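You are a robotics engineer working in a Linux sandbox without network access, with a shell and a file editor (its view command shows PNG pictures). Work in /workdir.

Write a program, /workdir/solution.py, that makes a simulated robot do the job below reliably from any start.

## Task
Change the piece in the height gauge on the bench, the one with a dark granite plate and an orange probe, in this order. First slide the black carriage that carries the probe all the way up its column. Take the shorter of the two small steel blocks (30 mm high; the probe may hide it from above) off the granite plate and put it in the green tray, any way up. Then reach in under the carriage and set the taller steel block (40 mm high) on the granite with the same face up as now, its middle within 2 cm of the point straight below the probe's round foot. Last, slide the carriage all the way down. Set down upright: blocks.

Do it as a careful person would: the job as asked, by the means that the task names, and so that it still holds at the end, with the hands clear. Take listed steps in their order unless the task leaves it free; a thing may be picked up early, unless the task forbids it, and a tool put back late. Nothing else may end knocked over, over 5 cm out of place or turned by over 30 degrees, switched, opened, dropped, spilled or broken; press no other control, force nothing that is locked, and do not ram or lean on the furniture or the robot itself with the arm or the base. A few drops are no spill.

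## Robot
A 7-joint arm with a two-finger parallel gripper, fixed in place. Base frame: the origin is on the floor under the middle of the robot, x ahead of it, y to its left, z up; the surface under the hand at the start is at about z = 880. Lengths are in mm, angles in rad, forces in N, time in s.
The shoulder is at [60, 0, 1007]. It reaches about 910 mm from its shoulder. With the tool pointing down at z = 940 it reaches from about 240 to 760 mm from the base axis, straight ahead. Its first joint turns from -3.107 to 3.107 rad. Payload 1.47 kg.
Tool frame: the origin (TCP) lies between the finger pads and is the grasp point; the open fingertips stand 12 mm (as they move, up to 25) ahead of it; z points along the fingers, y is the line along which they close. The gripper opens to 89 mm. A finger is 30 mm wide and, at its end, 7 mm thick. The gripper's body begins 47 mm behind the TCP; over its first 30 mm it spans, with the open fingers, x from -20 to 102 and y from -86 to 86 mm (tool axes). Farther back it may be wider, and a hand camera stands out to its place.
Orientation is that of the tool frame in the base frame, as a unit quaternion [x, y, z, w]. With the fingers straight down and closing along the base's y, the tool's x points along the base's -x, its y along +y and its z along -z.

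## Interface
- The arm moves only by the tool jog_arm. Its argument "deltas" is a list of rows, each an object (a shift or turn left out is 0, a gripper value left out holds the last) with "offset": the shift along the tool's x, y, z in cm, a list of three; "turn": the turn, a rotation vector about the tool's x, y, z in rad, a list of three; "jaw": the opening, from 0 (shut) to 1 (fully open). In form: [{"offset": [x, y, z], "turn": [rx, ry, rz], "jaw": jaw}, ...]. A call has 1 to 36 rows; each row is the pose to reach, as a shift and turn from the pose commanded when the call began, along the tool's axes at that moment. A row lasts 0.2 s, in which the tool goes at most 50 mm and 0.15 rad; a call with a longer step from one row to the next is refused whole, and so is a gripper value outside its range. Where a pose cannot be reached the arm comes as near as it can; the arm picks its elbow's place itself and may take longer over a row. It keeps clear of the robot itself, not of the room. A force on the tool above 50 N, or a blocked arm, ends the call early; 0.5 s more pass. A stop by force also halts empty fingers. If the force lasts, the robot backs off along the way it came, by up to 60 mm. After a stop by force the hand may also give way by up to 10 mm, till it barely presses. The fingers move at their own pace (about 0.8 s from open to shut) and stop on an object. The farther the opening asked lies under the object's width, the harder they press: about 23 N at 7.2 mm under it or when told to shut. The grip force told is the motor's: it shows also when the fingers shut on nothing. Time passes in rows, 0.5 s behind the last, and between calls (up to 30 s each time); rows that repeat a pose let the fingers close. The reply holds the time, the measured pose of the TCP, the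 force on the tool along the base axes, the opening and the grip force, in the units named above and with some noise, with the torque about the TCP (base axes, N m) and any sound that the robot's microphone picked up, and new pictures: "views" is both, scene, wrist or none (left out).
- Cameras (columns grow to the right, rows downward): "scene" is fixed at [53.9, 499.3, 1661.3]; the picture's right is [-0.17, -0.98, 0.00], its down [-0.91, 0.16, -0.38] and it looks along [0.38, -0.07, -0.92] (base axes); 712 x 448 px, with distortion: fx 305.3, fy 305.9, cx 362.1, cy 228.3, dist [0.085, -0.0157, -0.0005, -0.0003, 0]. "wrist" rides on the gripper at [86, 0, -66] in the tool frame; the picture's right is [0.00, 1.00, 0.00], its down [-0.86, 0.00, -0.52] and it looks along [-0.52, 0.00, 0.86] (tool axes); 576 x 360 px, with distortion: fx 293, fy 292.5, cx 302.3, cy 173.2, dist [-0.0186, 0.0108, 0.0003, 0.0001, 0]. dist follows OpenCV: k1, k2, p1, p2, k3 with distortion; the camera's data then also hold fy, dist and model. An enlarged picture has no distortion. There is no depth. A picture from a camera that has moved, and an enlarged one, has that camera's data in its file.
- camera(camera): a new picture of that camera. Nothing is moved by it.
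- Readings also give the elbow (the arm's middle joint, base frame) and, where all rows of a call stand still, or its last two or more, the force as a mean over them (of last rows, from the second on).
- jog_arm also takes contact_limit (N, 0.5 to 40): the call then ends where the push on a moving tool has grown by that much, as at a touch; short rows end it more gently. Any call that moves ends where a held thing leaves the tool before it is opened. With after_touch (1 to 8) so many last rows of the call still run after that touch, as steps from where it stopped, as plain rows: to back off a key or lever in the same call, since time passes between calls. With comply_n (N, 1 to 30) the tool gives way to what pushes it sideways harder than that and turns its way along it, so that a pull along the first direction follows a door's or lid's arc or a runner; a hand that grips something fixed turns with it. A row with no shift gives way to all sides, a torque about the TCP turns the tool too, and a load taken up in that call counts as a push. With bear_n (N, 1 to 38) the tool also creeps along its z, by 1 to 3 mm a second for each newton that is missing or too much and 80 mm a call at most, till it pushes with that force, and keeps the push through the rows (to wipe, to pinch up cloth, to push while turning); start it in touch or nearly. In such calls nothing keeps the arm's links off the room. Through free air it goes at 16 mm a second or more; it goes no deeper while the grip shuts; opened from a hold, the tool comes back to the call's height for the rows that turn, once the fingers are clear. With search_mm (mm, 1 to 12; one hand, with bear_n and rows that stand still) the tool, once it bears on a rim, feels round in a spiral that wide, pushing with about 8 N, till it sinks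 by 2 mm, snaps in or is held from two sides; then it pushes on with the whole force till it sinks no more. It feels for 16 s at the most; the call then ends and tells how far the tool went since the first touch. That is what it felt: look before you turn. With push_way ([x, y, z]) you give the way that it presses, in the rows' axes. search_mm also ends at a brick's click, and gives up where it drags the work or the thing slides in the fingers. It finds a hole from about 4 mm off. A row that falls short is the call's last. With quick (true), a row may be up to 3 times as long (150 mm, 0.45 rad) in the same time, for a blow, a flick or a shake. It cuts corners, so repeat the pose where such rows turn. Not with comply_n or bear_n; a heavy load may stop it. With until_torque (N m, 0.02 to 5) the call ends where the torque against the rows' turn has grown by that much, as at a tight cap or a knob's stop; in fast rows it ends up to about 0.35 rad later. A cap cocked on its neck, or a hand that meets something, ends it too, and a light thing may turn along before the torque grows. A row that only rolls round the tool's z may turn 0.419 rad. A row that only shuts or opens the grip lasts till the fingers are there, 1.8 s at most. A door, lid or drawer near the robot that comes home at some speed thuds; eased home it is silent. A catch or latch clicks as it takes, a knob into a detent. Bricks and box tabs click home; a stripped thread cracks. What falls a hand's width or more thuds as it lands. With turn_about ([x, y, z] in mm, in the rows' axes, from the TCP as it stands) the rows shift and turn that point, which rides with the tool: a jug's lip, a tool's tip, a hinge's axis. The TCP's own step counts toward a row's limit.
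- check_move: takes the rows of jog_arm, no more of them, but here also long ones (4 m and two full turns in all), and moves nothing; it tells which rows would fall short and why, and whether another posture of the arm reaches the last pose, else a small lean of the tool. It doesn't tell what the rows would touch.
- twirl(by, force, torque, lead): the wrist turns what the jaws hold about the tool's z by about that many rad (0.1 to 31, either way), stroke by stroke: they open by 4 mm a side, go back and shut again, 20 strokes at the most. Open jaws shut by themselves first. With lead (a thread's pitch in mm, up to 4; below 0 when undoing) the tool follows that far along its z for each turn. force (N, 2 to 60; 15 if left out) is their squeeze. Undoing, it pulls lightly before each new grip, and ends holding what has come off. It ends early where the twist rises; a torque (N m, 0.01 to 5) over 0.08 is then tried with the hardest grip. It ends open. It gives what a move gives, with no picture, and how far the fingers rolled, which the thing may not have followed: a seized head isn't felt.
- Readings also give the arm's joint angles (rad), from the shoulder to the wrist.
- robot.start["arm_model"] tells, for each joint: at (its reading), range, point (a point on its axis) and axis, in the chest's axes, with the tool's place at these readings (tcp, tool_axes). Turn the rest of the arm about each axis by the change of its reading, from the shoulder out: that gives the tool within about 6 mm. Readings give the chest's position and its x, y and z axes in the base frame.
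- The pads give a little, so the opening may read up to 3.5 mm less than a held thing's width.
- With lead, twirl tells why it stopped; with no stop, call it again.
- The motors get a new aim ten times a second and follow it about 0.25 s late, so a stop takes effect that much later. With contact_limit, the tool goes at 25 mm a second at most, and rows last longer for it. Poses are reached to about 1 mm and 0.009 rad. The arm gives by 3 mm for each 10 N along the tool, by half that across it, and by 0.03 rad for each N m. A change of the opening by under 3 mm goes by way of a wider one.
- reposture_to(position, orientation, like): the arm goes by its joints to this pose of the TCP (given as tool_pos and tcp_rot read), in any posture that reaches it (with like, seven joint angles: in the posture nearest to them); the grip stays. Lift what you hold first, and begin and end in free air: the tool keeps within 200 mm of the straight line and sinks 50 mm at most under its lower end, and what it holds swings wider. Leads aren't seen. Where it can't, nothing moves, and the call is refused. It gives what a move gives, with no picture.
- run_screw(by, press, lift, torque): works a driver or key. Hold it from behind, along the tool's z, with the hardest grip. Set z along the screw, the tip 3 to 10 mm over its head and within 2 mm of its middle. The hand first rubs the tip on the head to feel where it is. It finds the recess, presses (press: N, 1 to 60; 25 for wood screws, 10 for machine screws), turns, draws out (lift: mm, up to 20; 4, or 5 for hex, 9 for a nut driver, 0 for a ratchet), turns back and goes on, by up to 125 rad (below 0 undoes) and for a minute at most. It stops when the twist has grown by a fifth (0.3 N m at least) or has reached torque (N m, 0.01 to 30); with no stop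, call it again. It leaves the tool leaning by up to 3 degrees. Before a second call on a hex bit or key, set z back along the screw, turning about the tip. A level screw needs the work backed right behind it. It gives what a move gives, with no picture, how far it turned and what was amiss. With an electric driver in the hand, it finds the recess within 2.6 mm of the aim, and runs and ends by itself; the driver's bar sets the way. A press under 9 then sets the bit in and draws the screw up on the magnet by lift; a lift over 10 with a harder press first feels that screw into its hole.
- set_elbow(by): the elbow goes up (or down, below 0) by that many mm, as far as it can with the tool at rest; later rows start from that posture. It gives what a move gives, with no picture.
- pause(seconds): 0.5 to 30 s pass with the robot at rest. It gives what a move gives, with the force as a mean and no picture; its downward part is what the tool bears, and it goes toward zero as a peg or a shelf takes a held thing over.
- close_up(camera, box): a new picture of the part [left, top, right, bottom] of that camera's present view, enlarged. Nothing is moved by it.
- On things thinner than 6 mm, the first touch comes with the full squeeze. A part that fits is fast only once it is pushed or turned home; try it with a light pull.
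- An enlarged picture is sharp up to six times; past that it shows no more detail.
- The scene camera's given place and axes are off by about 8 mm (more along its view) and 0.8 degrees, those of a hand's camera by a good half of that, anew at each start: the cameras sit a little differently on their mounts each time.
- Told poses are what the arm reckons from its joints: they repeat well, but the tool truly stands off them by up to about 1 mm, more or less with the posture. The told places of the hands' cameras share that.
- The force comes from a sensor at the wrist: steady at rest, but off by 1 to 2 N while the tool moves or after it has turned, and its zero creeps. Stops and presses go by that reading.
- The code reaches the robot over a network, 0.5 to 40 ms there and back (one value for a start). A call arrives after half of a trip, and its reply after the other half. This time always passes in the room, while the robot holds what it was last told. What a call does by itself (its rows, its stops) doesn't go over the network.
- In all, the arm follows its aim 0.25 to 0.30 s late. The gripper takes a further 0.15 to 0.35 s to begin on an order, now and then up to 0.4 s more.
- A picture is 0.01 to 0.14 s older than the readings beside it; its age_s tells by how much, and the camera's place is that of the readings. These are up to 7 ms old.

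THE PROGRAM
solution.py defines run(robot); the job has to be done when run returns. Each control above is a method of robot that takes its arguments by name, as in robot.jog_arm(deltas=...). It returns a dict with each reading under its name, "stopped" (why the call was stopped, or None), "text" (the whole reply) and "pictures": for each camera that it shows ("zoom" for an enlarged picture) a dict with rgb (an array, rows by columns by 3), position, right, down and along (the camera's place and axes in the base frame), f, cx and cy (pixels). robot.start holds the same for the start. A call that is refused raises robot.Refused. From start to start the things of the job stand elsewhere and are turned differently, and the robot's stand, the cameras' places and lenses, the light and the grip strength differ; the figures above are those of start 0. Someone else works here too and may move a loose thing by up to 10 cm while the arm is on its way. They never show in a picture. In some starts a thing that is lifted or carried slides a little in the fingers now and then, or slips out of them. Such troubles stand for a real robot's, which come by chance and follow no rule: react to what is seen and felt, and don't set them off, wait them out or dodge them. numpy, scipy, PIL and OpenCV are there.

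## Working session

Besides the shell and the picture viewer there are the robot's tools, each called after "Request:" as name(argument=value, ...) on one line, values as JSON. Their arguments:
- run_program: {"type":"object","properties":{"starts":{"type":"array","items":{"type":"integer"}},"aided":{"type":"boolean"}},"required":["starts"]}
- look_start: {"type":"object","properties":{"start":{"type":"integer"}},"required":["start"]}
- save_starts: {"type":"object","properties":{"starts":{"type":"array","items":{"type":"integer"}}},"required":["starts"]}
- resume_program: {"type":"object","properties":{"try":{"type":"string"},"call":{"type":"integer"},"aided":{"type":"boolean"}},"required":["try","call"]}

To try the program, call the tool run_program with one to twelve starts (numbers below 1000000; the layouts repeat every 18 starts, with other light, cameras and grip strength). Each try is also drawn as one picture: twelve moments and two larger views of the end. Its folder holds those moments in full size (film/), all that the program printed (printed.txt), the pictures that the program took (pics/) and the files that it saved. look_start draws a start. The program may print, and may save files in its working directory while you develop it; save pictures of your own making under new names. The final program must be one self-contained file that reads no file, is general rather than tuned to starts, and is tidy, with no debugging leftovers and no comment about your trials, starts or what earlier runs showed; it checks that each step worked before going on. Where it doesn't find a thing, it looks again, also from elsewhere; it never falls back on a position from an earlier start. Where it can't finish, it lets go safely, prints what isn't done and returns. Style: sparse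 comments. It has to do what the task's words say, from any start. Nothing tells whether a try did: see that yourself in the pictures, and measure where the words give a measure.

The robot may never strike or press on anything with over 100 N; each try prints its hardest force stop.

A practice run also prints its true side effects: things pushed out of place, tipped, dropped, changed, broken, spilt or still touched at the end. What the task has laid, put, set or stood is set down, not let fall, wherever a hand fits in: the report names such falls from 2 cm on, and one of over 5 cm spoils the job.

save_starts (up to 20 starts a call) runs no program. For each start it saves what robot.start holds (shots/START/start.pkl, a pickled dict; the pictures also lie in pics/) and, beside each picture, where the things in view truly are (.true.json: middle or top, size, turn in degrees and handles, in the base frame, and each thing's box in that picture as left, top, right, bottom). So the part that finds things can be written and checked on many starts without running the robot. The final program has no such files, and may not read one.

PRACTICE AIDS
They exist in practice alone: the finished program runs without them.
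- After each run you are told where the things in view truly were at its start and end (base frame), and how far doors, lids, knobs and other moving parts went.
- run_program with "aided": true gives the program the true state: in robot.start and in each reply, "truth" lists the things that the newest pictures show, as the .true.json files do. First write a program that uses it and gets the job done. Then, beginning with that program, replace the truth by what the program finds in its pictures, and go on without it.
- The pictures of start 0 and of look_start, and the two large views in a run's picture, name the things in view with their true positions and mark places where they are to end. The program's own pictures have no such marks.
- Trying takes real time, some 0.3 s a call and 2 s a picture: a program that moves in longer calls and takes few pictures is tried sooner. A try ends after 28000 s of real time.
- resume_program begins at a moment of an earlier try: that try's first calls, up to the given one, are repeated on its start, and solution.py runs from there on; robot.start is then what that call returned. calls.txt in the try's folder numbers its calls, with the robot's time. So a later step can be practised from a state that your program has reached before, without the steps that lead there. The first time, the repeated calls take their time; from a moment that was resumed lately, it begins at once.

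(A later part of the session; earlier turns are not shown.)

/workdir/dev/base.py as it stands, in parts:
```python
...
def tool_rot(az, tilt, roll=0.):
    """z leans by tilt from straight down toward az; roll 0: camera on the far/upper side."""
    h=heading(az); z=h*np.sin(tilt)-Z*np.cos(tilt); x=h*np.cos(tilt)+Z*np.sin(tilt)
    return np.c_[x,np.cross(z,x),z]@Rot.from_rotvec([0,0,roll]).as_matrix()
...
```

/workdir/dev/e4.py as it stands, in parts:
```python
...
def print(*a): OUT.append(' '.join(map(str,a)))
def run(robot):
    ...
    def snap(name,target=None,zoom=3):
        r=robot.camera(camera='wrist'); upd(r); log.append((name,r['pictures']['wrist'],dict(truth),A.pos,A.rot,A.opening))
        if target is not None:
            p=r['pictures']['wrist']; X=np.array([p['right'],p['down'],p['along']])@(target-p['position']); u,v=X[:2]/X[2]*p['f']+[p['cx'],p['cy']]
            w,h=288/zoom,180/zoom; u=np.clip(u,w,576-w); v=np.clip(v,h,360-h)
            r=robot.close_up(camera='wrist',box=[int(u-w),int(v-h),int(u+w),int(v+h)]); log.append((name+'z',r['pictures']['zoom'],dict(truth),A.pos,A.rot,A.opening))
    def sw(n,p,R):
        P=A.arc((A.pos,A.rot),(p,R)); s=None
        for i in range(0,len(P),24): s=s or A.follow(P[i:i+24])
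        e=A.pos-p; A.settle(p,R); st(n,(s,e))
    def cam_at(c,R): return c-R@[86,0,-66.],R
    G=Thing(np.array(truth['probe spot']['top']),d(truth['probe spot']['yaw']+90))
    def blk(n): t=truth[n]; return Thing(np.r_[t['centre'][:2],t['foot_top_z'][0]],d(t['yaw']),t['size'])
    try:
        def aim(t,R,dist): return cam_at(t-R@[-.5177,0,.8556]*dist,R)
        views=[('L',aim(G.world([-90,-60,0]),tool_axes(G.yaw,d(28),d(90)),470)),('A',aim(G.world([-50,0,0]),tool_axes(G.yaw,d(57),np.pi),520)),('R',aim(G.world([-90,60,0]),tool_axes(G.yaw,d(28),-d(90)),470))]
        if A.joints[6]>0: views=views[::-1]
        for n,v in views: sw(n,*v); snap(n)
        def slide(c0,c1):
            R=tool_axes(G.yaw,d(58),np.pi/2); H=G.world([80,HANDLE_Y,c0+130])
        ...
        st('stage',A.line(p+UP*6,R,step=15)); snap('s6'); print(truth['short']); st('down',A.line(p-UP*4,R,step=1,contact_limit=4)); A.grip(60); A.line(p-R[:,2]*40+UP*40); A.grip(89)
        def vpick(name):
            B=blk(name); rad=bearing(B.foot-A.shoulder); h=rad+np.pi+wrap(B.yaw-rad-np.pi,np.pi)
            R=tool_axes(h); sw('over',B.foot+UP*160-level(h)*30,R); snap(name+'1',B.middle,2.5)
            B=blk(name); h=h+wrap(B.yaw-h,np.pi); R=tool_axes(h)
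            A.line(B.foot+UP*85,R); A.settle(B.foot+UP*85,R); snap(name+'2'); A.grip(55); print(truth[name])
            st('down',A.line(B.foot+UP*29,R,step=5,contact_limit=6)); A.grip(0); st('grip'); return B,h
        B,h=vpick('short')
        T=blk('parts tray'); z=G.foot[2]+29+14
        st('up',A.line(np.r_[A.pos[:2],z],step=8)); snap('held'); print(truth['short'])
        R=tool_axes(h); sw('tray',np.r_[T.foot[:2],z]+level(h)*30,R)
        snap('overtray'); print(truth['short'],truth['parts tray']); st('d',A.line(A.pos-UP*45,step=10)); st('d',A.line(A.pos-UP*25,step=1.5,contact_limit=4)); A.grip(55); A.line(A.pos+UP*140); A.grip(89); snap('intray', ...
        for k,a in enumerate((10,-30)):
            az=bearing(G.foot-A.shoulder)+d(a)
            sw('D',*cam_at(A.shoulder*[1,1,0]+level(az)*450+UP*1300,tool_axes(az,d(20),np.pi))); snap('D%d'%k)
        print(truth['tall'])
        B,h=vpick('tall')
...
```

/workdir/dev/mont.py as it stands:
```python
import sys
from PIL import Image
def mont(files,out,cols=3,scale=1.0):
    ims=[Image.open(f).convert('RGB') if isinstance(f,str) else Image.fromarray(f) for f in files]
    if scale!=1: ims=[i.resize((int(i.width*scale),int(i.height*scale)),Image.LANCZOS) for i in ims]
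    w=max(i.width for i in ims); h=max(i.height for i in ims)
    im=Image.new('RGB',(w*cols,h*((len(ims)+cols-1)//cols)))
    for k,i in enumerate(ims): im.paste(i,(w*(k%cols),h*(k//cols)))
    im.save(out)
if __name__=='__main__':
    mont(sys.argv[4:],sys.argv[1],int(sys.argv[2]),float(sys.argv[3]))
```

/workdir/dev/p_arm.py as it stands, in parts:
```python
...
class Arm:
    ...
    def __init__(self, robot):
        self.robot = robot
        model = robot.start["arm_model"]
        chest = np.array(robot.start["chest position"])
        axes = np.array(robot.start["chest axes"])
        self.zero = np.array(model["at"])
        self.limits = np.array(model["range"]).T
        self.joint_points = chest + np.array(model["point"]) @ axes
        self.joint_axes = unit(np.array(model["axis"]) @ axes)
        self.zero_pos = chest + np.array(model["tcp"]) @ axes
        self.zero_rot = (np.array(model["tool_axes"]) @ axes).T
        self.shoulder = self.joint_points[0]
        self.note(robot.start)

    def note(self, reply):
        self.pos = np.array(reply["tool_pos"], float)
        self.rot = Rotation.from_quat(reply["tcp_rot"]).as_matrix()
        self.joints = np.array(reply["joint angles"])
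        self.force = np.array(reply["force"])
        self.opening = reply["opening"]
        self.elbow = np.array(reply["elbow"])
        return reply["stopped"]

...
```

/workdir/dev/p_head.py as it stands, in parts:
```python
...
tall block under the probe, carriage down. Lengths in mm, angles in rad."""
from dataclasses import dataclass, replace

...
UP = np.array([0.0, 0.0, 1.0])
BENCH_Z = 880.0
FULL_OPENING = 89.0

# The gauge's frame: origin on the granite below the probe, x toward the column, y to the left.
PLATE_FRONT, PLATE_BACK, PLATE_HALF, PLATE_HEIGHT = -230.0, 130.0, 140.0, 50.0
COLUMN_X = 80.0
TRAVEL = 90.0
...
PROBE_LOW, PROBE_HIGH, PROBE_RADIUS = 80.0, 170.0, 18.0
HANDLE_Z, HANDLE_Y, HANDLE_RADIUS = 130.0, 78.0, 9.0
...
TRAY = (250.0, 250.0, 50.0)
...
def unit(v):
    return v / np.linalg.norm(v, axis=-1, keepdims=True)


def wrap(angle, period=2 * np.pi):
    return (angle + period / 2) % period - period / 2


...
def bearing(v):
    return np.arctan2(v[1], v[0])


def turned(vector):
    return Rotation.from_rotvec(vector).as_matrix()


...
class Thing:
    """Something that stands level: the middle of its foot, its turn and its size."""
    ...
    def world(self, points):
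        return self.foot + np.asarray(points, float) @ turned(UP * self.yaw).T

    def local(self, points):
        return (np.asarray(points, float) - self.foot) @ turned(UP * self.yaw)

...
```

View /workdir/pics/t.png

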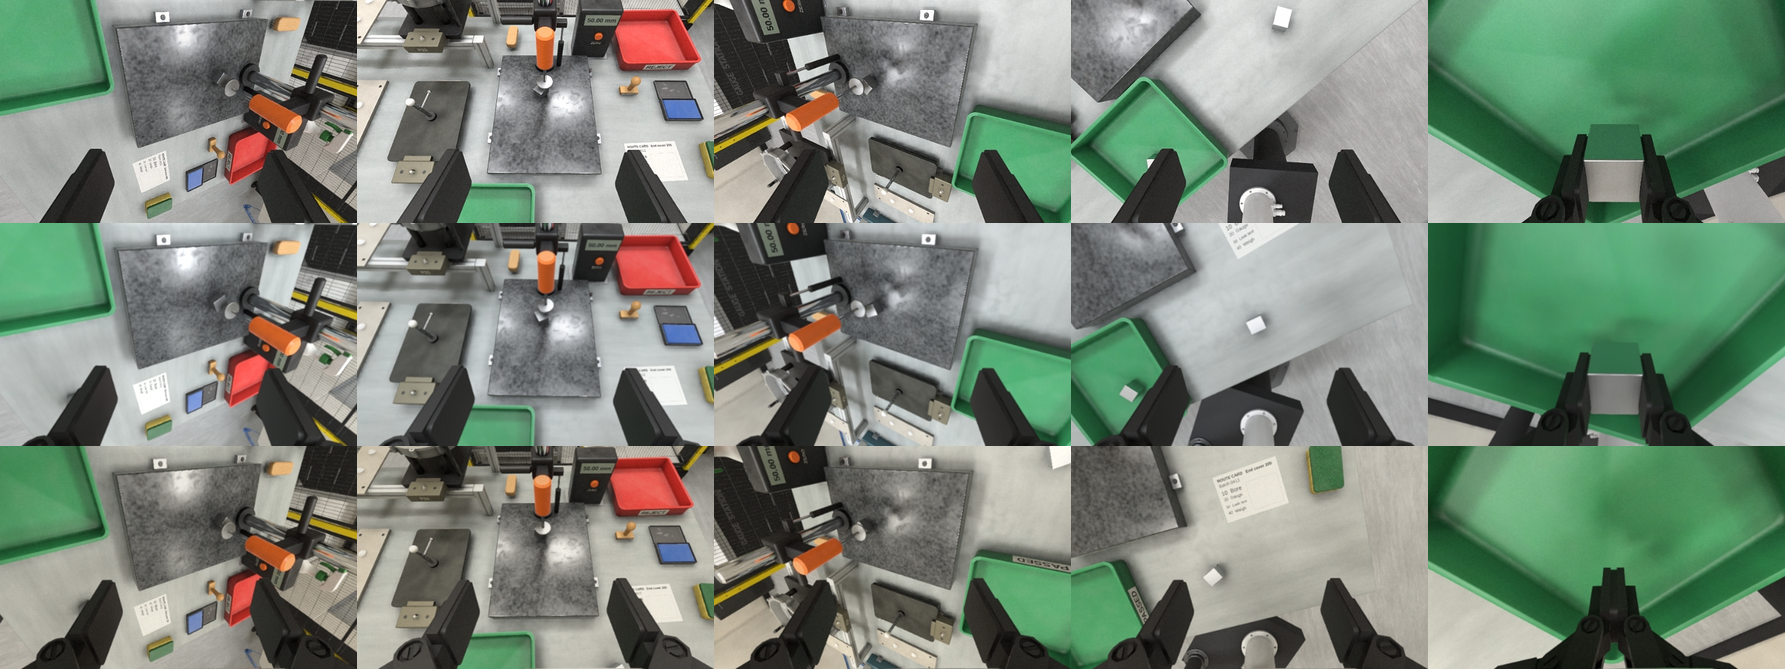

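```bash
cd /workdir/dev; cat > p_shape.py <<'EOF'
def finger_reach(opening):
    """How far the fingertips stand ahead of the TCP; they swing forward as they shut."""
    return np.sqrt(54.7 ** 2 - (opening / 2 - 9.5) ** 2) - 30.0


def lattice(low, high, spacing):
    axes = [np.linspace(a, b, int(np.ceil(abs(b - a) / spacing)) + 1) for a, b in zip(low, high)]
    return np.stack(np.meshgrid(*axes, indexing="ij"), -1).reshape(-1, len(axes))


def finger_boxes(opening):
    tip, half = finger_reach(opening), opening / 2
    return [((-x, side * inner, back), (x, side * outer, front))
            for side in (-1, 1)
            for x, inner, outer, back, front in ((16, half, half + 7, tip - 42, tip),
                                                 (9, half + 7, half + 14, tip - 42, tip - 9),
                                                 (15, half, half + 18, -50, tip - 42),
                                                 (7, half + 18, 58 + 0.63 * half, -80, tip - 62))]


def hand_points(opening):
    """Points of the hand in the tool frame: fingers, body, side box, wrist and camera."""
    points = [lattice(low, high, 7) for low, high in finger_boxes(opening)]
    for z in np.linspace(-48, -160, 15):
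        part = (-48 - z) / 112
        points.append(lattice((-21 - 17 * part, -53, z), (30 + 8 * part, 53, z), 12))
    points.append(lattice((-58, -18, -125), (-35, 18, -84), 9))
    points.append(lattice((-42, -55, -290), (42, 55, -160), 22))
    camera = lattice((-20, -14, -34), (20, 14, -8), 8)
    bracket = lattice((-10, -6, -95), (10, 6, -34), 10) * [1, 1, -1] - [0, 0, 21]
    points.append(CAMERA_PLACE + camera @ CAMERA_AXES.T)
    points.append(CAMERA_PLACE + (bracket[:, [0, 2, 1]] - [0, 0, 25]) @ CAMERA_AXES.T)
    return np.vstack(points)


EOF
python3 - <<'EOF'
s=open('p_head.py').read()
s=s.replace("FULL_OPENING = 89.0\n","""FULL_OPENING = 89.0
CAMERA_PLACE = np.array([86.0, 0.0, -66.0])
CAMERA_AXES = np.array([[0, 1, 0], [-0.856, 0, -0.518], [-0.518, 0, 0.856]]).T
""")
open('p_head.py','w').write(s)
EOF
cat > p_see.py <<'EOF'
# ---------------------------------------------------------------- pictures

class View:
    """A picture freed of distortion, with its camera."""

    def __init__(self, picture, mount=np.zeros(6), hidden=()):
        self.focal = np.array([picture["f"], picture.get("fy", picture["f"])])
        self.centre = np.array([picture["cx"], picture["cy"]])
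        self.rgb = np.ascontiguousarray(picture["rgb"])
        self.extent = np.array(self.rgb.shape[1::-1])
        if picture.get("dist") is not None:
            lens = np.vstack([np.column_stack([np.diag(self.focal), self.centre]), UP])
            maps = cv2.initUndistortRectifyMap(lens, np.array(picture["dist"], float), None, lens,
                                               self.rgb.shape[1::-1], cv2.CV_32FC1)
            self.rgb = cv2.remap(self.rgb, *maps, cv2.INTER_CUBIC, borderMode=cv2.BORDER_REPLICATE)
        self.told_place = np.array(picture["position"], float)
        self.told_axes = np.column_stack([picture[key] for key in ("right", "down", "along")])
        self.remount(mount)
        covered = np.zeros(self.rgb.shape[:2], np.uint8)
        for points in hidden:
            cv2.fillConvexPoly(covered, cv2.convexHull(self.pixels(points).astype(np.int32)), 1)
        self.clear = cv2.distanceTransform(1 - covered, cv2.DIST_L2, 3) > 0.02 * self.focal[0]
        self.clear[[0, -1]] = self.clear[:, [0, -1]] = False
        self.edge_fields = {}

    def remount(self, mount):
        self.place = self.told_place + self.told_axes @ mount[:3]
        self.axes = self.told_axes @ turned(mount[3:])

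    def depth(self, points):
        return (points - self.place) @ self.axes[:, 2]

    def pixels(self, points):
        seen = (points - self.place) @ self.axes
        return seen[..., :2] / np.maximum(seen[..., 2:], 5.0) * self.focal + self.centre

    def rays(self, pixels):
        flat = (pixels - self.centre) / self.focal
        return flat @ self.axes[:, :2].T + self.axes[:, 2]

    def on_level(self, pixels, height):
        rays = self.rays(pixels)
        return self.place + rays * (height - self.place[2]) / np.minimum(rays[..., 2:], -1e-3)

    def pick(self, image, pixels):
        column, row = np.moveaxis(np.clip(np.rint(pixels), 0, self.extent - 1).astype(int), -1, 0)
        return image[row, column]

    def shows(self, points):
        return self.pick(self.clear, self.pixels(points))

    def coloured(self, hues, saturation):
        rgb = cv2.GaussianBlur(self.rgb, (0, 0), 0.7).astype(np.float32)
        grey = rgb[(rgb.min(2) > 0.7 * rgb.max(2)) & (rgb.max(2) > 50) & (rgb.max(2) < 245)]
        if len(grey) > 20000:
            rgb *= grey.mean() / grey.mean(0)
        hue, sat, value = cv2.split(cv2.cvtColor(rgb, cv2.COLOR_RGB2HSV))
        return (hue > hues[0]) & (hue < hues[1]) & (sat > saturation) & (sat * value > 18)

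    def edges(self, blur):
        """Edge strength from 0 to 1 at twice the gradient's angle, spread over blur pixels."""
        if not self.edge_fields:
            image = cv2.GaussianBlur(np.sqrt(self.rgb.astype(np.float32) + 10), (0, 0), 1.0)
            dy, dx = np.gradient(image, axis=(0, 1))
            field = np.dstack([(dx * dx - dy * dy).sum(2), (2 * dx * dy).sum(2)])
            energy = (dx * dx + dy * dy).sum(2)
            around = cv2.GaussianBlur(energy, (0, 0), 3.0)
            grain = np.percentile(around, 15) + 1e-5
            self.edge_fields[0] = field * (self.clear / (energy + around + 2 * grain))[..., None]
        blur = max(0.5, round(2 * blur) / 2)
        if blur not in self.edge_fields:
            spread = cv2.GaussianBlur(self.edge_fields[0], (0, 0), blur)
            self.edge_fields[blur] = spread * np.float32(np.hypot(1, blur / 1.5))
        return self.edge_fields[blur]

    def edge_support(self, starts, ends, slack, samples):
        """For lines in space: how well the picture's edges follow each, and its length in view."""
        first, last = self.pixels(starts).astype(np.float32), self.pixels(ends).astype(np.float32)
        field = self.edges(slack * self.focal[0] / max(np.median(self.depth(starts)), 80))
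        dx, dy = np.moveaxis(last - first, -1, 0)
        square = dx * dx + dy * dy + 1e-6
        total, seen = 0.0, 0.0
        for part in (np.arange(samples, dtype=np.float32) + 0.5) / samples:
            spots = first + (last - first) * part
            total = total + cv2.remap(field, spots, None, cv2.INTER_LINEAR)
            seen = seen + self.pick(self.clear, spots)
        support = (total[..., 0] * (dy * dy - dx * dx) - total[..., 1] * 2 * dx * dy) / square
        return support / np.maximum(seen, 1), np.sqrt(square) * seen / samples


def climb(score, start, steps, slacks):
    """Pattern search for the best score(candidates, slack), with steps that shrink with slack."""
    best = np.array(start, float)
    pattern = lattice(-np.sign(steps), np.sign(steps), 1) * steps
    for slack in slacks:
        for scale in (slack, slack / 3):
            for _ in range(12):
                scores = score(best + pattern * scale, slack)
                if scores.max() <= scores[len(pattern) // 2]:
                    break
                best = best + pattern[scores.argmax()] * scale
    return best, scores.max()


BOX_CORNERS = np.array([[x, y, z] for z in (0, 1)
                        for x, y in ((0.5, -0.5), (0.5, 0.5), (-0.5, 0.5), (-0.5, -0.5))])
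BOX_EDGES = np.array([(k + a, (k + step) % 4 + b)
                      for a, b, step in ((4, 4, 1), (0, 0, 1), (0, 4, 0)) for k in range(4)])


def placed(points, poses):
    """Points of a thing at each of the poses (x, y, z, yaw)."""
    cos, sin = np.cos(poses[:, 3:4]), np.sin(poses[:, 3:4])
    x, y, z = points.T
    return poses[:, None, :3] + np.stack([cos * x - sin * y, sin * x + cos * y, 0 * cos + z], -1)


def box_score(views, poses, size, slack, samples=10):
    """How well the pictures show the near edges of a box at each of the poses."""
    corners = placed(BOX_CORNERS * size, poses)
    starts, ends = corners[:, BOX_EDGES[:, 0]], corners[:, BOX_EDGES[:, 1]]
    sides = (starts[:, 4:8] + ends[:, 4:8]) / 2
    total = 0.0
    for view in views:
        facing = ((sides - poses[:, None, :3]) * (view.place - sides)).sum(2) > 0
        visible = np.hstack([np.ones_like(facing), facing, facing | np.roll(facing, 1, axis=1)])
        support, length = view.edge_support(starts, ends, slack, samples)
        least = 110 * view.focal[0] / np.maximum(view.depth(poses[:, :3]), 50)
        total = total + ((np.minimum(support, 0.6) * length * visible).sum(1)
                         / np.maximum((length * visible).sum(1), least))
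    return total / len(views)


def fit_block(views, guess, slacks=(2.0, 1.0, 0.5)):
    """The block near a guess, either way round, with its score."""
    fits = [climb(lambda poses, slack: box_score(views, poses, guess.size, slack),
                  [*guess.foot, guess.yaw + turn], np.array([1, 1, 0, 0.05]), slacks)
            for turn in (0, np.pi / 2)]
    pose, score = max(fits, key=lambda fit: fit[1])
    return score, Thing(pose[:3], pose[3], guess.size)


def search_blocks(view, feet, size, slack=2.0, count=6):
    """The likeliest places among feet for a block in one picture, the best first."""
    feet = feet[view.shows(feet + UP * size[2] / 2)]
    if not len(feet):
        return []
    yaws = np.arange(0, np.pi, np.pi / 15)
    scores = np.vstack([np.column_stack([
        box_score([view], np.column_stack([part, np.full(len(part), yaw)]), size, slack, 4)
        for yaw in yaws]) for part in np.array_split(feet, len(feet) // 4000 + 1)])
    found, best = [], scores.max(1)
    while len(found) < count and best.max() > 0.08:
        k = best.argmax()
        guess = Thing(feet[k], yaws[scores[k].argmax()], size)
        found.append(fit_block([view], guess, (slack, slack / 2)))
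        best[np.linalg.norm(feet - feet[k], axis=1) < 5 * slack] = -1
    return sorted(found, key=lambda fit: -fit[0])


def ring(radius, height, count=16):
    angles = np.linspace(0, 2 * np.pi, count + 1)
    return np.column_stack([radius * np.cos(angles), radius * np.sin(angles), 0 * angles + height])


def probe_sightings(view):
    """Orange patches shaped like the probe, as (likeness, middle), the best first."""
    mask = view.coloured((13, 36), 0.55).astype(np.uint8)
    count, labels, stats, middles = cv2.connectedComponentsWithStats(
        cv2.morphologyEx(mask, cv2.MORPH_OPEN, np.ones((3, 3), np.uint8)))
    half = (PROBE_HIGH - PROBE_LOW) / 2
    body = np.vstack([ring(PROBE_RADIUS, -half), ring(PROBE_RADIUS, half)])
    found = []
    for k in range(1, count):
        middle = view.on_level(middles[k], BENCH_Z + PLATE_HEIGHT + TRAVEL / 2 + PROBE_LOW + half)
        if stats[k, cv2.CC_STAT_AREA] < 40 or not 350 < np.hypot(*middle[:2]) < 1000:
            continue
        outline = np.zeros_like(mask)
        cv2.fillConvexPoly(outline, cv2.convexHull(view.pixels(middle + body).astype(np.int32)), 1)
        patch, outline = labels == k, (outline > 0) & view.clear
        likeness = (patch & outline).sum() / (patch | outline).sum()
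        if likeness > 0.35:
            found.append((likeness, middle))
    return sorted(found, key=lambda sighting: -sighting[0])


def gauge_score(views, states, slack, plate_share=0.5):
    """How well the pictures show the gauge in each state (x, y, z, yaw, carriage height)."""
    plate = np.array([[PLATE_FRONT, -PLATE_HALF, 0], [PLATE_FRONT, PLATE_HALF, 0],
                      [PLATE_BACK, PLATE_HALF, 0], [PLATE_BACK, -PLATE_HALF, 0]])
    plate = np.stack([plate, np.roll(plate, 1, axis=0)])
    usual = np.median(states, axis=0)
    raised = states[:, :4] + states[:, 4:] * [0, 0, 1, 0]
    total = 0.0
    for view in views:
        eye = Thing(usual[:3] + UP * usual[4], usual[3]).local(view.place)
        lines = []
        for ends, radius in ((np.array([UP * PROBE_LOW, UP * PROBE_HIGH]), PROBE_RADIUS),
                             (np.array([[COLUMN_X, y, HANDLE_Z] for y in (35, 98)]), HANDLE_RADIUS)):
            side = unit(np.cross(ends[1] - ends[0], eye - ends[0])) * radius
            lines += [ends + side, ends - side]
        for height, near in ((PROBE_LOW + 2, 1), (PROBE_HIGH - 2, -1)):
            rim = ring(PROBE_RADIUS - 1, height)
            lines += [np.array([a, b]) for a, b in zip(rim, rim[1:])
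                      if near * (a + b)[:2] @ eye[:2] > 0]
        for (starts, ends), poses, share in ((plate, states, plate_share),
                                             (np.stack(lines, 1), raised, 1 - plate_share)):
            support, length = view.edge_support(placed(starts, poses), placed(ends, poses), slack, 16)
            total = total + share * (support * length).sum(1) / (length.sum(1) + 20)
    return total / len(views)


def fit_gauge(views, gauge, lift, slacks):
    state, score = climb(lambda states, slack: gauge_score(views, states, slack),
                         [*gauge.foot, gauge.yaw, lift], np.array([1, 1, 0, 0.006, 1]), slacks)
    return score, Thing(state[:3], state[3]), state[4]


def search_gauge(view, probe):
    """The gauge whose probe is seen at this place: tries every turn and carriage height."""
    top = BENCH_Z + PLATE_HEIGHT
    states = np.array([
        [*view.on_level(view.pixels(probe), top + lift + (PROBE_LOW + PROBE_HIGH) / 2)[:2],
         top, bearing(probe) + turn, lift]
        for lift in np.arange(-10, TRAVEL + 11, 5) for turn in np.radians(np.arange(-90, 91, 1.5))])
    state = states[gauge_score([view], states, 6.0, plate_share=1.0).argmax()]
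    return fit_gauge([view], Thing(state[:3], state[3]), state[4], (6.0, 3.0, 1.5))


def calibrate(views, gauge):
    """How the hand camera sits on its mount, and the granite's height, from its grain."""
    ground = gauge.world(lattice((PLATE_FRONT, -PLATE_HALF, 0), (PLATE_BACK, PLATE_HALF, 0), 1.0))
    ground = ground.reshape(int(PLATE_BACK - PLATE_FRONT) + 1, -1, 3)
    maps = []
    for view in views:
        spots = view.pixels(ground).astype(np.float32)
        flat = cv2.remap(np.log(view.rgb.mean(2, dtype=np.float32) + 10), spots, None, cv2.INTER_CUBIC)
        grain = cv2.GaussianBlur(flat, (0, 0), 1.3) - cv2.GaussianBlur(flat, (0, 0), 5)
        grain /= np.sqrt(cv2.GaussianBlur(grain * grain, (0, 0), 6)) + 1e-3
        maps.append(grain * view.shows(ground))
    half, reach, pairs = 18, 22, []
    for a, b in combinations(range(len(views)), 2):
        padded, matches = np.pad(maps[b], reach), []
        for i, j in lattice((26, 26), np.array(maps[a].shape) - 27, 24).astype(int):
            patch = maps[a][i - half:i + half + 1, j - half:j + half + 1]
            if not patch.all():
                continue
            fit = cv2.matchTemplate(padded[i - half:i + half + 2 * reach + 1,
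                                           j - half:j + half + 2 * reach + 1],
                                    patch, cv2.TM_CCOEFF_NORMED)
            row, column = np.unravel_index(fit.argmax(), fit.shape)
            if fit.max() > 0.6 and 0 < row < 2 * reach and 0 < column < 2 * reach:
                fine = [0.5 * (low - high) / (low - 2 * peak + high - 1e-9) for low, peak, high in
                        (fit[row - 1:row + 2, column], fit[row, column - 1:column + 2])]
                shift = turned(UP * gauge.yaw) @ [row - reach + fine[0], column - reach + fine[1], 0]
                matches.append((views[a].pixels(ground[i, j]), views[b].pixels(ground[i, j] + shift)))
        if len(matches) >= 8:
            pairs.append((views[a], views[b], *np.array(matches).transpose(1, 0, 2)))
    if len(pairs) < 2:
        return None

    def misfit(state):
        for view in views:
            view.remount(state[:6])
        gaps = [(a.on_level(in_a, state[6]) - b.on_level(in_b, state[6]))[:, :2].ravel()
                for a, b, in_a, in_b in pairs]
        return np.concatenate([*gaps, state[:3] / 4, state[3:6] / 0.008])

    result = least_squares(misfit, [0, 0, 0, 0, 0, 0, gauge.foot[2]], loss="soft_l1", f_scale=0.5,
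                           x_scale=[1, 1, 1, 0.002, 0.002, 0.002, 1])
    error = np.median(np.abs(misfit(result.x)))
    DBG("calib", [len(p[2]) for p in pairs], result.x[:3], np.degrees(result.x[3:6]), result.x[6], error)
    return (result.x[:6], result.x[6]) if error < 1.0 else None


def fit_tray(view, bench):
    """The green tray in a picture, with the share of its outline that was seen."""
    mask = cv2.morphologyEx((view.coloured((115, 175), 0.22) & view.clear).astype(np.uint8),
                            cv2.MORPH_OPEN, np.ones((3, 3), np.uint8))
    corners = (BOX_CORNERS * TRAY) * np.where(BOX_CORNERS[:, 2:], 1.0, 0.95)
    inner = ndimage.binary_erosion(view.clear, iterations=3)
    best = (0.0, None)
    for contour in cv2.findContours(mask, cv2.RETR_EXTERNAL, cv2.CHAIN_APPROX_NONE)[0]:
        border = contour[:, 0].astype(float)
        spread = view.on_level(border, bench + TRAY[2])[:, :2].astype(np.float32)
        middle, _, angle = cv2.minAreaRect(spread)
        border = border[view.pick(inner, border)]
        if cv2.contourArea(spread) < 15000 or np.hypot(*middle) > 950 or len(border) < 40:
            continue

        def outline(pose):
            spots = view.pixels(Thing(np.r_[pose[:2], bench], pose[2]).world(corners))
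            return spots[cv2.convexHull(spots.astype(np.float32), returnPoints=False)[:, 0]]

        def misfit(pose):
            hull = outline(pose)
            normals = unit(np.roll(hull, -1, axis=0) - hull)[:, ::-1] * [1, -1]
            return ((border[:, None] - hull) * normals).sum(2).max(1)

        for turn in (0, 0.5, 1.0):
            pose = [*middle, np.radians(angle) + turn]
            for scale in (10, 2):
                pose = least_squares(misfit, pose, loss="cauchy", f_scale=scale,
                                     x_scale=[1, 1, 0.01], max_nfev=40).x
            round_it = np.abs(np.diff(outline(pose), axis=0, append=outline(pose)[:1])).max(1).sum()
            share = (np.abs(misfit(pose)) < 3).sum() / round_it
            if share > best[0]:
                best = (share, Thing(np.r_[pose[:2], bench], pose[2], TRAY))
    return best


EOF
sed -i 's/^from dataclasses import dataclass, replace/from dataclasses import dataclass, replace\nfrom itertools import combinations, product/' p_head.py
cat > lib.py <<'EOF'
import pickle,time,glob,json,os
def DBG(*a): print('  ',*a)
for f in ('p_head.py','p_shape.py','p_arm.py','p_see.py'): exec(compile(open('/workdir/dev/'+f).read(),f,'exec'))
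np.set_printoptions(precision=2,suppress=True,linewidth=200)
def mkview(l,mount=np.zeros(6)):
    return View(l[1],mount,[l[3]+lattice(a,b,1e3)@l[4].T for a,b in finger_boxes(l[5])])
def tthing(t): return Thing(np.r_[t['centre'][:2],t['foot_top_z'][0]],np.radians(t['yaw']),tuple(t['size']))
def diff(a,b,per=np.pi): return np.r_[a.foot-b.foot,np.degrees(wrap(a.yaw-b.yaw,per))]
EOF
cat > t4.py <<'EOF'
from lib import *
for i in range(18):
    if not os.path.exists(f'../shots/{i}/start.pkl'): continue
    s=pickle.load(open(f'../shots/{i}/start.pkl','rb')); T={t['name']:t for t in json.load(open(f'../shots/{i}/pics/000_scene.true.json'))['things']}
    o=[]
    for c in ('scene','wrist'):
        v=mkview((0,s['pictures'][c],0,np.array(s['tool_pos']),Rotation.from_quat(s['tcp_rot']).as_matrix(),89))
        o.append([(round(float(a),2),np.round(m-T['probe spot']['top'])[:2]) for a,m in probe_sightings(v)])
        sh,tr=fit_tray(v,880); o.append((round(float(sh),2),diff(tr,tthing(T['parts tray']),np.pi/2).round() if tr else None))
    print(i,str(o).replace('array',''))
for r in ('004_start11','005_start6','005_start5','005_start1','005_start17'):
    L=pickle.load(open(f'../runs/{r}/log.pkl','rb')); T=L[0][2]; G=Thing(np.array(T['probe spot']['top']),np.radians(T['probe spot']['yaw']+90))
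    V=[mkview(l) for l in L[:4]]; t=time.time()
    ps=probe_sightings(V[1]); sc,g,lift=search_gauge(V[1],ps[0][1]); print(r,[round(float(p[0]),2) for p in ps],round(sc,2),diff(g,G),lift)
    for n in (3,4):
        V=[mkview(l) for l in L[:n]]
        m,z=calibrate(V,g); sc,g2,l2=fit_gauge(V,Thing(np.r_[g.foot[:2],z],g.yaw),lift,(4,2,1)); print('    ',n,round(sc,2),diff(g2,G),round(l2,1),round(time.time()-t,1))
    pickle.dump((m,z),open(f'../runs/{r}/cal.pkl','wb'))
EOF
python3 t4.py
```

```text
0 [[(0.68, ([-19.,   3.]))], (0.99, ([-5.,  1.,  0.,  1.])), [], (0.29, ([3., 8., 0., 1.]))]
1 [[(0.52, ([-18.,  13.]))], (0.98, ([-9., 11.,  0.,  1.])), [], (0.79, ([-3., -5.,  0.,  0.]))]
2 [[(0.72, ([-15., -29.]))], (0.9, ([-13., -13.,   0.,  -1.])), [], (0.76, ([ 4., -4.,  0., -0.]))]
3 [[(0.74, ([ 1., -2.]))], (0.93, ([-3.,  4.,  0., -1.])), [], (0.46, ([6., 9., 0., 0.]))]
5 [[(0.72, ([-8.,  6.]))], (0.98, ([-12.,   8.,   0.,   0.])), [], (0.22, ([ 8.,  8.,  0., -0.]))]
6 [[(0.79, ([-4., 23.]))], (0.93, ([-1., -7.,  0.,  1.])), [], (0.45, ([ 6., -3.,  0.,  0.]))]
7 [[(0.74, ([12.,  7.]))], (0.99, ([13., 13.,  0.,  0.])), [], (0.65, ([ 7., -3.,  0.,  1.]))]
8 [[(0.69, ([ 9., -6.]))], (0.98, ([13., -1.,  0., -1.])), [], (0.0, None)]
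9 [[(0.71, ([-14.,  -6.]))], (0.95, ([-11.,  -5.,   0.,   0.])), [], (0.42, ([ 7., -3.,  0.,  0.]))]
10 [[(0.64, ([-8., 10.]))], (1.03, ([-4.,  6.,  0.,  1.])), [], (0.26, ([11.,  4.,  0.,  1.]))]
11 [[(0.76, ([ 24., -26.]))], (0.95, ([ 20., -20.,   0.,  -0.])), [], (0.45, ([-4., -2.,  0.,  0.]))]
12 [[(0.88, ([ 10., -10.]))], (0.64, ([-11.,   6.,   0.,  -1.])), [(0.43, ([-46.,  -7.]))], (0.68, ([-3.,  3.,  0.,  0.]))]
13 [[(0.47, ([17.,  8.]))], (0.99, ([ 10., -12.,   0.,   1.])), [], (0.66, ([-3.,  1.,  0., -0.]))]
14 [[(0.52, ([-24.,  14.]))], (0.89, ([-12.,  14.,   0.,   1.])), [], (0.99, ([ 1., -7.,  0., -0.]))]
15 [[(0.79, ([-10.,  20.]))], (0.98, ([-1., 11.,  0.,  1.])), [(0.58, ([-24.,  -4.]))], (0.46, ([ 4., -3.,  0.,  0.]))]
17 [[(0.69, ([-19.,  28.]))], (0.95, ([-34.,  27.,   0.,   1.])), [], (0.0, None)]
004_start11 [0.76] 0.36 [-26.71   1.12   0.    -0.35] 82.5
   calib [74, 73, 100] [-2.35 10.07 13.45] [ 0.29  0.39 -0.43] 933.7869943881194 0.1881565688829312
     3 0.22 [-29.04   5.12   3.79  -0.01] 74.5 0.4
   calib [74, 73, 41, 100, 35, 20] [-1.47  4.99  5.91] [0.   0.31 0.09] 928.2200008870402 0.19209517335241344
     4 0.24 [-28.71   1.45  -1.78  -0.01] 72.8 0.8
005_start6 [0.77] 0.47 [-0.73 -3.31  0.   -0.29] 52.5
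   calib [98, 110, 86] [ 0.87 -0.56  4.09] [-0.05 -0.1  -0.48] 931.2703849223393 0.2063954764402922
     3 0.42 [ 0.61 -3.31  1.27  0.51] 49.8 0.3
   calib [98, 110, 37, 86, 47, 60] [ 0.88 -1.27  5.95] [-0.15 -0.11 -0.36] 932.0555393088562 0.27356910823783664
     4 0.39 [ 0.27 -4.31  2.06 -0.06] 47.5 0.6
005_start5 [0.74] 0.49 [ 4.54 -0.79  0.   -1.04] 49.5
   calib [93, 111, 98] [0.69 1.13 1.43] [-0.04 -0.2  -0.9 ] 930.8333483565915 0.1850579286315508
     3 0.42 [1.54 0.54 0.83 0.11] 48.2 0.3
   calib [93, 111, 63, 98, 54, 39] [0.41 0.52 0.91] [-0.1  -0.18 -0.77] 930.5561542741845 0.21792823567028563
     4 0.41 [ 1.87 -0.13  0.56 -0.01] 49.2 0.6
005_start1 [0.7] 0.49 [ 3.08  4.01  0.   -0.31] 45.5
   calib [84, 104, 102] [ 3.34  0.32 -2.6 ] [-0.13 -0.01 -0.47] 930.0360174668278 0.18423804777773967
     3 0.43 [2.74 0.34 0.04 0.49] 48.8 0.3
   calib [84, 104, 59, 102, 49, 39] [ 3.42  0.57 -1.52] [-0.12 -0.02 -0.47] 930.6110563109768 0.18674809554460126
     4 0.41 [ 2.74 -0.32  0.61  0.15] 48.2 0.6
005_start17 [0.68] 0.49 [ 6.25 13.42  0.    1.07] 42.5
   calib [79, 94, 103] [ 1.28  9.56 -5.07] [0.01 0.09 0.47] 931.9544780031292 0.20908697723780278
     3 0.39 [-2.09  0.75  1.95  0.73] 45.5 0.4
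   calib [79, 94, 62, 103, 52, 37] [  0.91   8.78 -11.16] [0.01 0.12 0.62] 928.7780996667842 0.267734923840635
     4 0.41 [-0.09  2.75 -1.22  0.04] 50.2 0.7
```

```bash
cd /workdir/dev; cat > t5.py <<'EOF'
from lib import *
from mont import mont
r='005_start1'
L=pickle.load(open(f'../runs/{r}/log.pkl','rb')); T=L[0][2]; G=Thing(np.array(T['probe spot']['top']),np.radians(T['probe spot']['yaw']+90))
m,z=pickle.load(open(f'../runs/{r}/cal.pkl','rb'))
V=[mkview(l,m) for l in L[:4]]
sc,G,lift=fit_gauge(V,Thing(np.r_[G.foot[:2],z],G.yaw),50,(4,2,1))
ims=[]
def draw(im,v,P,k,c=(255,0,255)):
    P=np.array(P,float)
    for a,b in zip(P,P[1:]):
        n=int(np.linalg.norm(v.pixels(a)-v.pixels(b))/3)+1
        for s in np.linspace(0,1,n+1):
            u=(v.pixels(a+(b-a)*s)+.5)*k-.5
            cv2.circle(im,tuple(np.round(u).astype(int).tolist()),1,c,-1)
for v,l in list(zip(V,L))[1::2]:
    k=2.6; im=cv2.resize((255*(v.rgb/255)**.7).astype(np.uint8),None,fx=k,fy=k,interpolation=cv2.INTER_CUBIC)
    draw(im,v,G.world([[-230,-140,0],[-230,140,0],[130,140,0],[130,-140,0],[-230,-140,0]]),k)
    for rr,h in ((18,82),(18,168),(22,4)): draw(im,v,G.world(ring(rr,h+lift)),k,(0,0,255))
    for dz in (-9,9): draw(im,v,G.world([[80,27,lift+130+dz],[80,102,lift+130+dz]]),k)
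    for s in(-1,1): draw(im,v,l[3]+np.array([[16,s*44.4,-30],[16,s*44.4,12],[-16,s*44.4,12],[-16,s*44.4,-30]])@l[4].T,k,(0,255,0))
    ims.append(im[:,200:1300])
mont(ims,'../pics/t.png',2,.85)
EOF
python3 t5.py
```

```text
(no output)
```

View /workdir/pics/t.png

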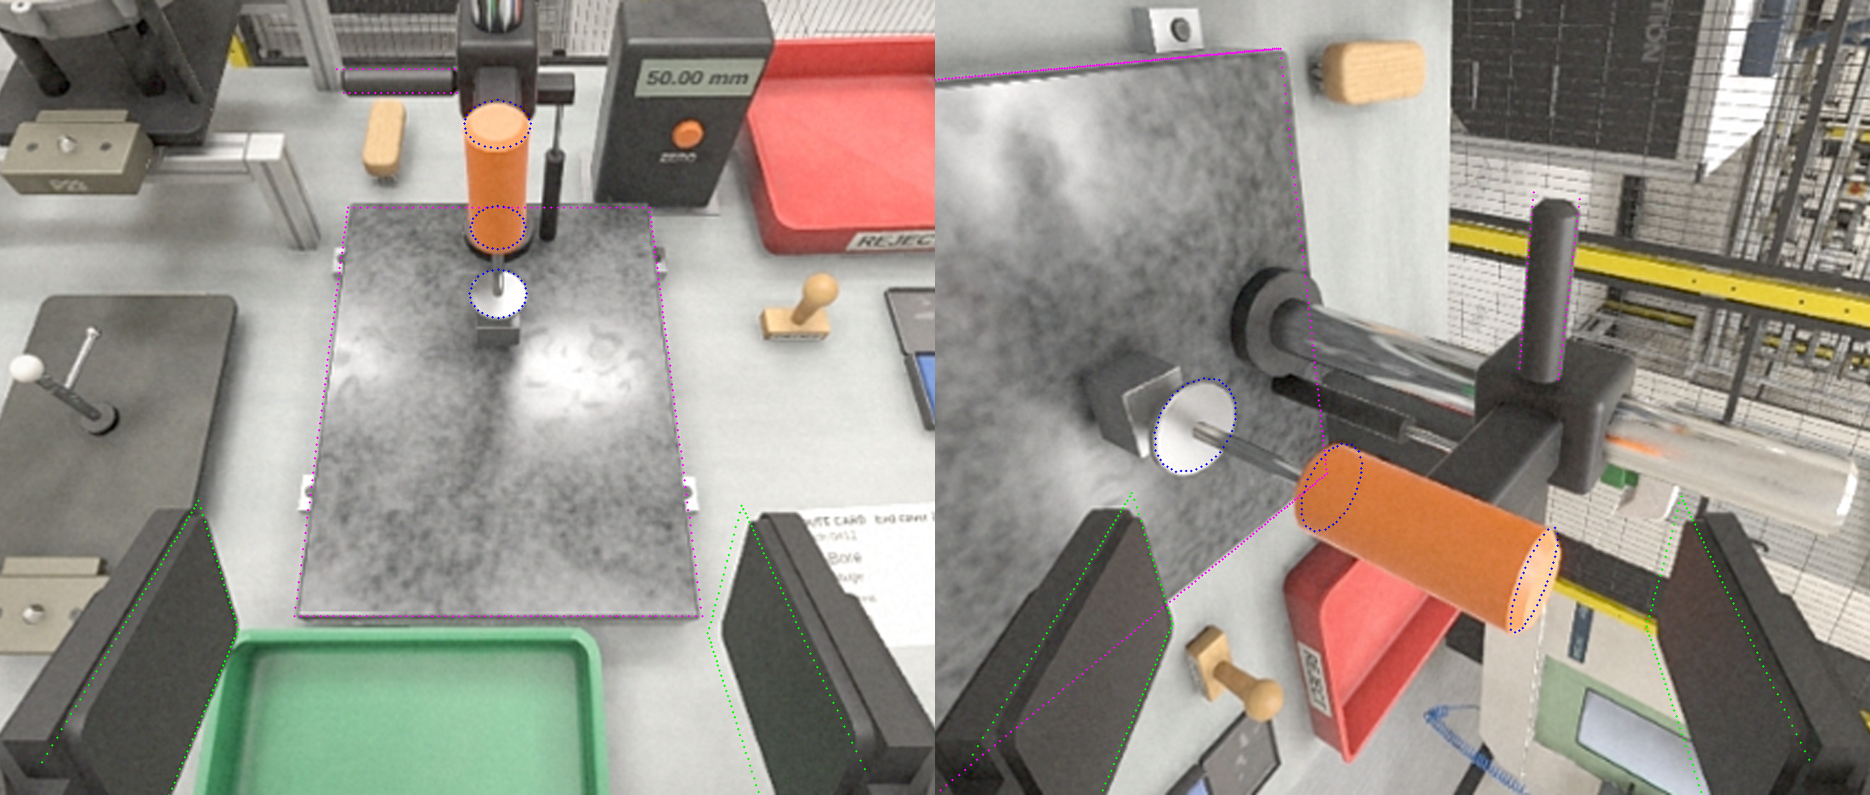

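```bash
cd /workdir/dev; python3 - <<'EOF'
s=open('p_see.py').read()
s=s.replace('''    def __init__(self, picture, mount=np.zeros(6), hidden=()):
''','''    def __init__(self, picture, mount=np.zeros(6), arm=None):
''')
s=s.replace('''        for points in hidden:
            cv2.fillConvexPoly(covered, cv2.convexHull(self.pixels(points).astype(np.int32)), 1)
''','''        if arm is not None:
            self.tool_pos, self.tool_rot, self.opening = arm.pos, arm.rot, arm.opening
            for low, high in finger_boxes(arm.opening):
                spots = self.pixels(arm.pos + lattice(low, high, 100) @ arm.rot.T)
                cv2.fillConvexPoly(covered, cv2.convexHull(spots.astype(np.int32)), 1)
''')
s=s.replace('''def calibrate(views, gauge):
    """How the hand camera sits on its mount, and the granite's height, from its grain."""
''','''def finger_shift(views):
    """How far the fingertips appear from where they are, along the tool's axes."""
    def score(shifts, slack):
        total = 0.0
        for view in views:
            tip, half = finger_reach(view.opening), view.opening / 2
            lines = np.array([[(x0, side * y0, z0), (x1, side * y1, z1)] for side in (-1, 1)
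                              for x0, y0, z0, x1, y1, z1 in (
                                  (11, half, tip, -11, half, tip),
                                  (-16, half, tip - 5, -16, half, tip - 22),
                                  (14.6, half + 1, tip - 0.9, 14.6, half + 5, tip - 0.9))])
            starts, ends = (view.tool_pos + (lines[:, k] + shifts[:, None]) @ view.tool_rot.T
                            for k in (0, 1))
            total = total + view.edge_support(starts, ends, slack, 10)[0].mean(1)
        return total / len(views)

    shifts = lattice((-12, -12, -12), (12, 12, 12), 1.5)
    shift, support = climb(score, shifts[score(shifts, 0.8).argmax()], np.ones(3), (0.6, 0.2))
    DBG("fingers", shift, support)
    return shift if support > 0.2 else None


def calibrate(views, gauge):
    """How the hand camera sits on its mount, and the granite's height, from its grain."""
''')
s=s.replace('''        return None

    def misfit(state):''','''        return None
    first, shift = views[0], finger_shift(views)
    if shift is None:
        return None
    tips = np.array([[0, side * first.opening / 2, finger_reach(first.opening)] for side in (-1, 1)])
    tips = first.tool_pos + tips @ first.tool_rot.T
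    tips_seen = first.pixels(tips + first.tool_rot @ shift)

    def misfit(state):''')
s=s.replace('''        return np.concatenate([*gaps, state[:3] / 4, state[3:6] / 0.008])
''','''        tip_gaps = np.tile((first.pixels(tips) - tips_seen).ravel() / 3, WT)
        return np.concatenate([*gaps, tip_gaps, state[:3] / 4, state[3:6] / 0.008])
''')
open('p_see.py','w').write(s)
s=open('lib.py').read()
s=s.replace("View(l[1],mount,[l[3]+lattice(a,b,1e3)@l[4].T for a,b in finger_boxes(l[5])])","View(l[1],mount,types.SimpleNamespace(pos=l[3],rot=l[4],opening=l[5]))").replace("import pickle","import types,pickle")
open('lib.py','w').write(s)
EOF
cat > t6.py <<'EOF'
import lib
from lib import *
for r in ('004_start11','005_start6','005_start5','005_start1','005_start17'):
  L=pickle.load(open(f'../runs/{r}/log.pkl','rb')); T=L[0][2]; G=Thing(np.array(T['probe spot']['top']),np.radians(T['probe spot']['yaw']+90))
  print(r)
  for lib.WT in (30,):
    V=[mkview(l) for l in L[:3]]
    m,z=calibrate(V,G); sc,g2,l2=fit_gauge(V,Thing(np.r_[G.foot[:2],z],G.yaw),50,(4,2,1)); print('    gauge',round(sc,2),diff(g2,G),round(l2,1))
    pickle.dump((m,z),open(f'../runs/{r}/cal.pkl','wb'))
    for l in L:
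        n={'s2z':'short','s3z':'short','short1z':'short','short2':'short','tall1z':'tall','tall2':'tall','t3':'tall','t4':'tall','t5z':'tall'}.get(l[0])
        if n and not (r.endswith('17') and l[0] in('s3z','short1z','short2','t5z')):
            B=tthing(l[2][n]); g=replace(B,foot=B.foot+UP*(z-930)); sc,b=fit_block([mkview(l,m)],g); print('      ',l[0],round(sc,2),diff(b,B)[[0,1,3]].round(1),end='')
    print()
EOF
python3 t6.py
```

```text
004_start11
   fingers [10.27  2.37 -5.77] 0.20761985083421072
   calib [72, 74, 95] [-3.4   5.83 10.39] [-0.07  0.5  -0.27] 931.4515890616844 0.2051351362571836
    gauge 0.39 [1.33 2.33 1.45 0.34] 44.0
       s2z 0.31 [-0.5  1.  -4.3]       s3z 0.44 [-0.3  2.   6.7]       short1z 0.32 [-0.2  1.5  0. ]       short2 0.3 [0.5 1.8 1. ]       tall1z 0.39 [-0.2  1.   0.5]       tall2 0.41 [-0.3  2.8  0.5]       t3 0.4 [0.3 1.2 0. ]       t4 0.38 [-1.3  1.  -1.9]       t5z 0.34 [-2.3  1.8  1. ]
005_start6
   fingers [-6.07 -0.13  4.7 ] 0.10912603649702513Traceback (most recent call last):
  File "/workdir/dev/t6.py", line 8, in <module>
    m,z=calibrate(V,G); sc,g2,l2=fit_gauge(V,Thing(np.r_[G.foot[:2],z],G.yaw),50,(4,2,1)); print('    gauge',round(sc,2),diff(g2,G),round(l2,1))
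    ^^^
TypeError: cannot unpack non-iterable NoneType object
```

```bash
cd /workdir/dev; python3 - <<'EOF'
s=open('p_see.py').read()
s=s.replace('''            image = cv2.GaussianBlur(np.sqrt(self.rgb.astype(np.float32) + 10), (0, 0), 1.0)
''','''            image = np.sqrt(self.rgb.astype(np.float32) + 10)
            image = cv2.GaussianBlur(image, (0, 0), 1.0) - cv2.GaussianBlur(image, (0, 0), 6.0)
''')
s=s.replace("field * (self.clear / (energy + around + 2 * grain))[..., None]","field / (0.5 * energy + 1.5 * around + 2 * grain)[..., None]")
s=s.replace("def edge_support(self, starts, ends, slack, samples):","def edge_support(self, starts, ends, slack, samples, of_hand=False):")
s=s.replace('''            total = total + cv2.remap(field, spots, None, cv2.INTER_LINEAR)
            seen = seen + self.pick(self.clear, spots)
''','''            shown = self.pick(self.clear, spots) | of_hand
            total = total + cv2.remap(field, spots, None, cv2.INTER_LINEAR) * shown[..., None]
            seen = seen + shown
''')
s=s.replace("slack, 10)[0].mean(1)","slack, 10, of_hand=True)[0].mean(1)").replace("np.minimum(support, 0.6)","support")
open('p_see.py','w').write(s)
EOF
python3 t6.py
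```

```text
004_start11
   fingers [ 9.7   1.63 -4.37] 0.5564996933771504
   calib [72, 74, 95] [-2.49  6.18  8.91] [ 0.02  0.41 -0.16] 930.4658263940819 0.14992230586706987
    gauge 0.47 [1.67 2.   0.47 0.11] 46.0
       s2z 0.49 [ 0.5  0.7 -1. ]       s3z 0.64 [1.8 1.3 0. ]       short1z 0.52 [0.5 0.7 0.5]       short2 0.47 [-1.   0.8  0. ]       tall1z 0.55 [-0.5  0.5  0.5]       tall2 0.5 [-0.7  1.  -1.4]       t3 0.56 [-0.5  0.8  0.5]       t4 0.53 [0.  0.7 0. ]       t5z 0.45 [-0.2  1.7  0. ]
005_start6
   fingers [ 3.53 -0.07 -6.13] 0.4217568659016655
   calib [95, 107, 89] [ 0.05 -0.24  7.08] [-0.06 -0.01 -0.42] 932.8549280619769 0.2400590174491981
    gauge 0.44 [-1.67 -1.33  2.85  0.11] 48.3
       s2z 0.44 [-0.3  0.5  1. ]       s3z 0.38 [-0.7  1.8  0. ]       short1z 0.51 [ 0.5 -1.   0. ]       short2 0.42 [ 0.2 -1.2 -0.5]       tall1z 0.46 [ 0.2 -1.3  0.5]       tall2 0.42 [-1.  -1.5  1. ]       t3 0.45 [-0.7 -1.7  0.5]       t4 0.51 [-0.2  0.2  1. ]       t5z 0.32 [-0.3  2.   3.8]
005_start5
   fingers [ 2.23 -0.4  -3.67] 0.5022565222448773
   calib [94, 108, 101] [0.35 0.14 4.51] [-0.18 -0.17 -0.87] 931.8919399603703 0.20902702424595532
    gauge 0.45 [2.33 0.67 1.89 0.11] 45.3
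       s2z 0.49 [-2.2 -1.2  1. ]       s3z 0.44 [-2.2 -3.5 -1. ]       short1z 0.57 [ 0.5 -1.3 -0.5]       short2 0.5 [ 0.7  0.2 -0.5]       tall1z 0.45 [ 0.2 -1.5  0.5]       tall2 0.44 [ 1.2 -1.5  0. ]       t3 0.53 [ 0.2 -1.2  0. ]       t4 0.46 [-2.7 -1.7  1.4]       t5z 0.36 [ 0.5 -0.5  2.9]
005_start1
   fingers [ 1.97 -2.4  -0.07] 0.47933997064828876
   calib [86, 106, 101] [2.27 1.29 0.83] [-0.08  0.11 -0.42] 932.2027096360302 0.2315255969818395
    gauge 0.44 [2.33 1.33 2.2  0.11] 44.0
       s2z 0.38 [-0.2 -3.  -0.5]       s3z 0.46 [-1.5 -5.   1.4]       short1z 0.46 [ 2.3 -0.7  0.5]       short2 0.4 [2.  0.2 1. ]       tall1z 0.48 [ 1.2 -1.   0. ]       tall2 0.39 [ 1.7 -0.5  0.5]       t3 0.47 [ 1.7 -0.5  0. ]       t4 0.45 [-0.8 -2.8  0.5]       t5z 0.38 [-3.5 -3.3  3.3]
005_start17
   fingers [ 3.23 -1.37 12.37] 0.44275616755088176
   calib [94, 95, 105] [ 1.38  9.25 -8.86] [0.03 0.08 0.45] 929.9581470661318 0.17844914522032695
    gauge 0.49 [ 0.    3.33 -0.04  0.34] 47.3
       s2z 0.58 [-2.   1.   0.5]       tall1z 0.56 [-1.7  0.8  0.5]       tall2 0.56 [-0.7  1.   1. ]       t3 0.66 [-1.   0.2  1. ]       t4 0.47 [-1.5  0.3  1. ]
```

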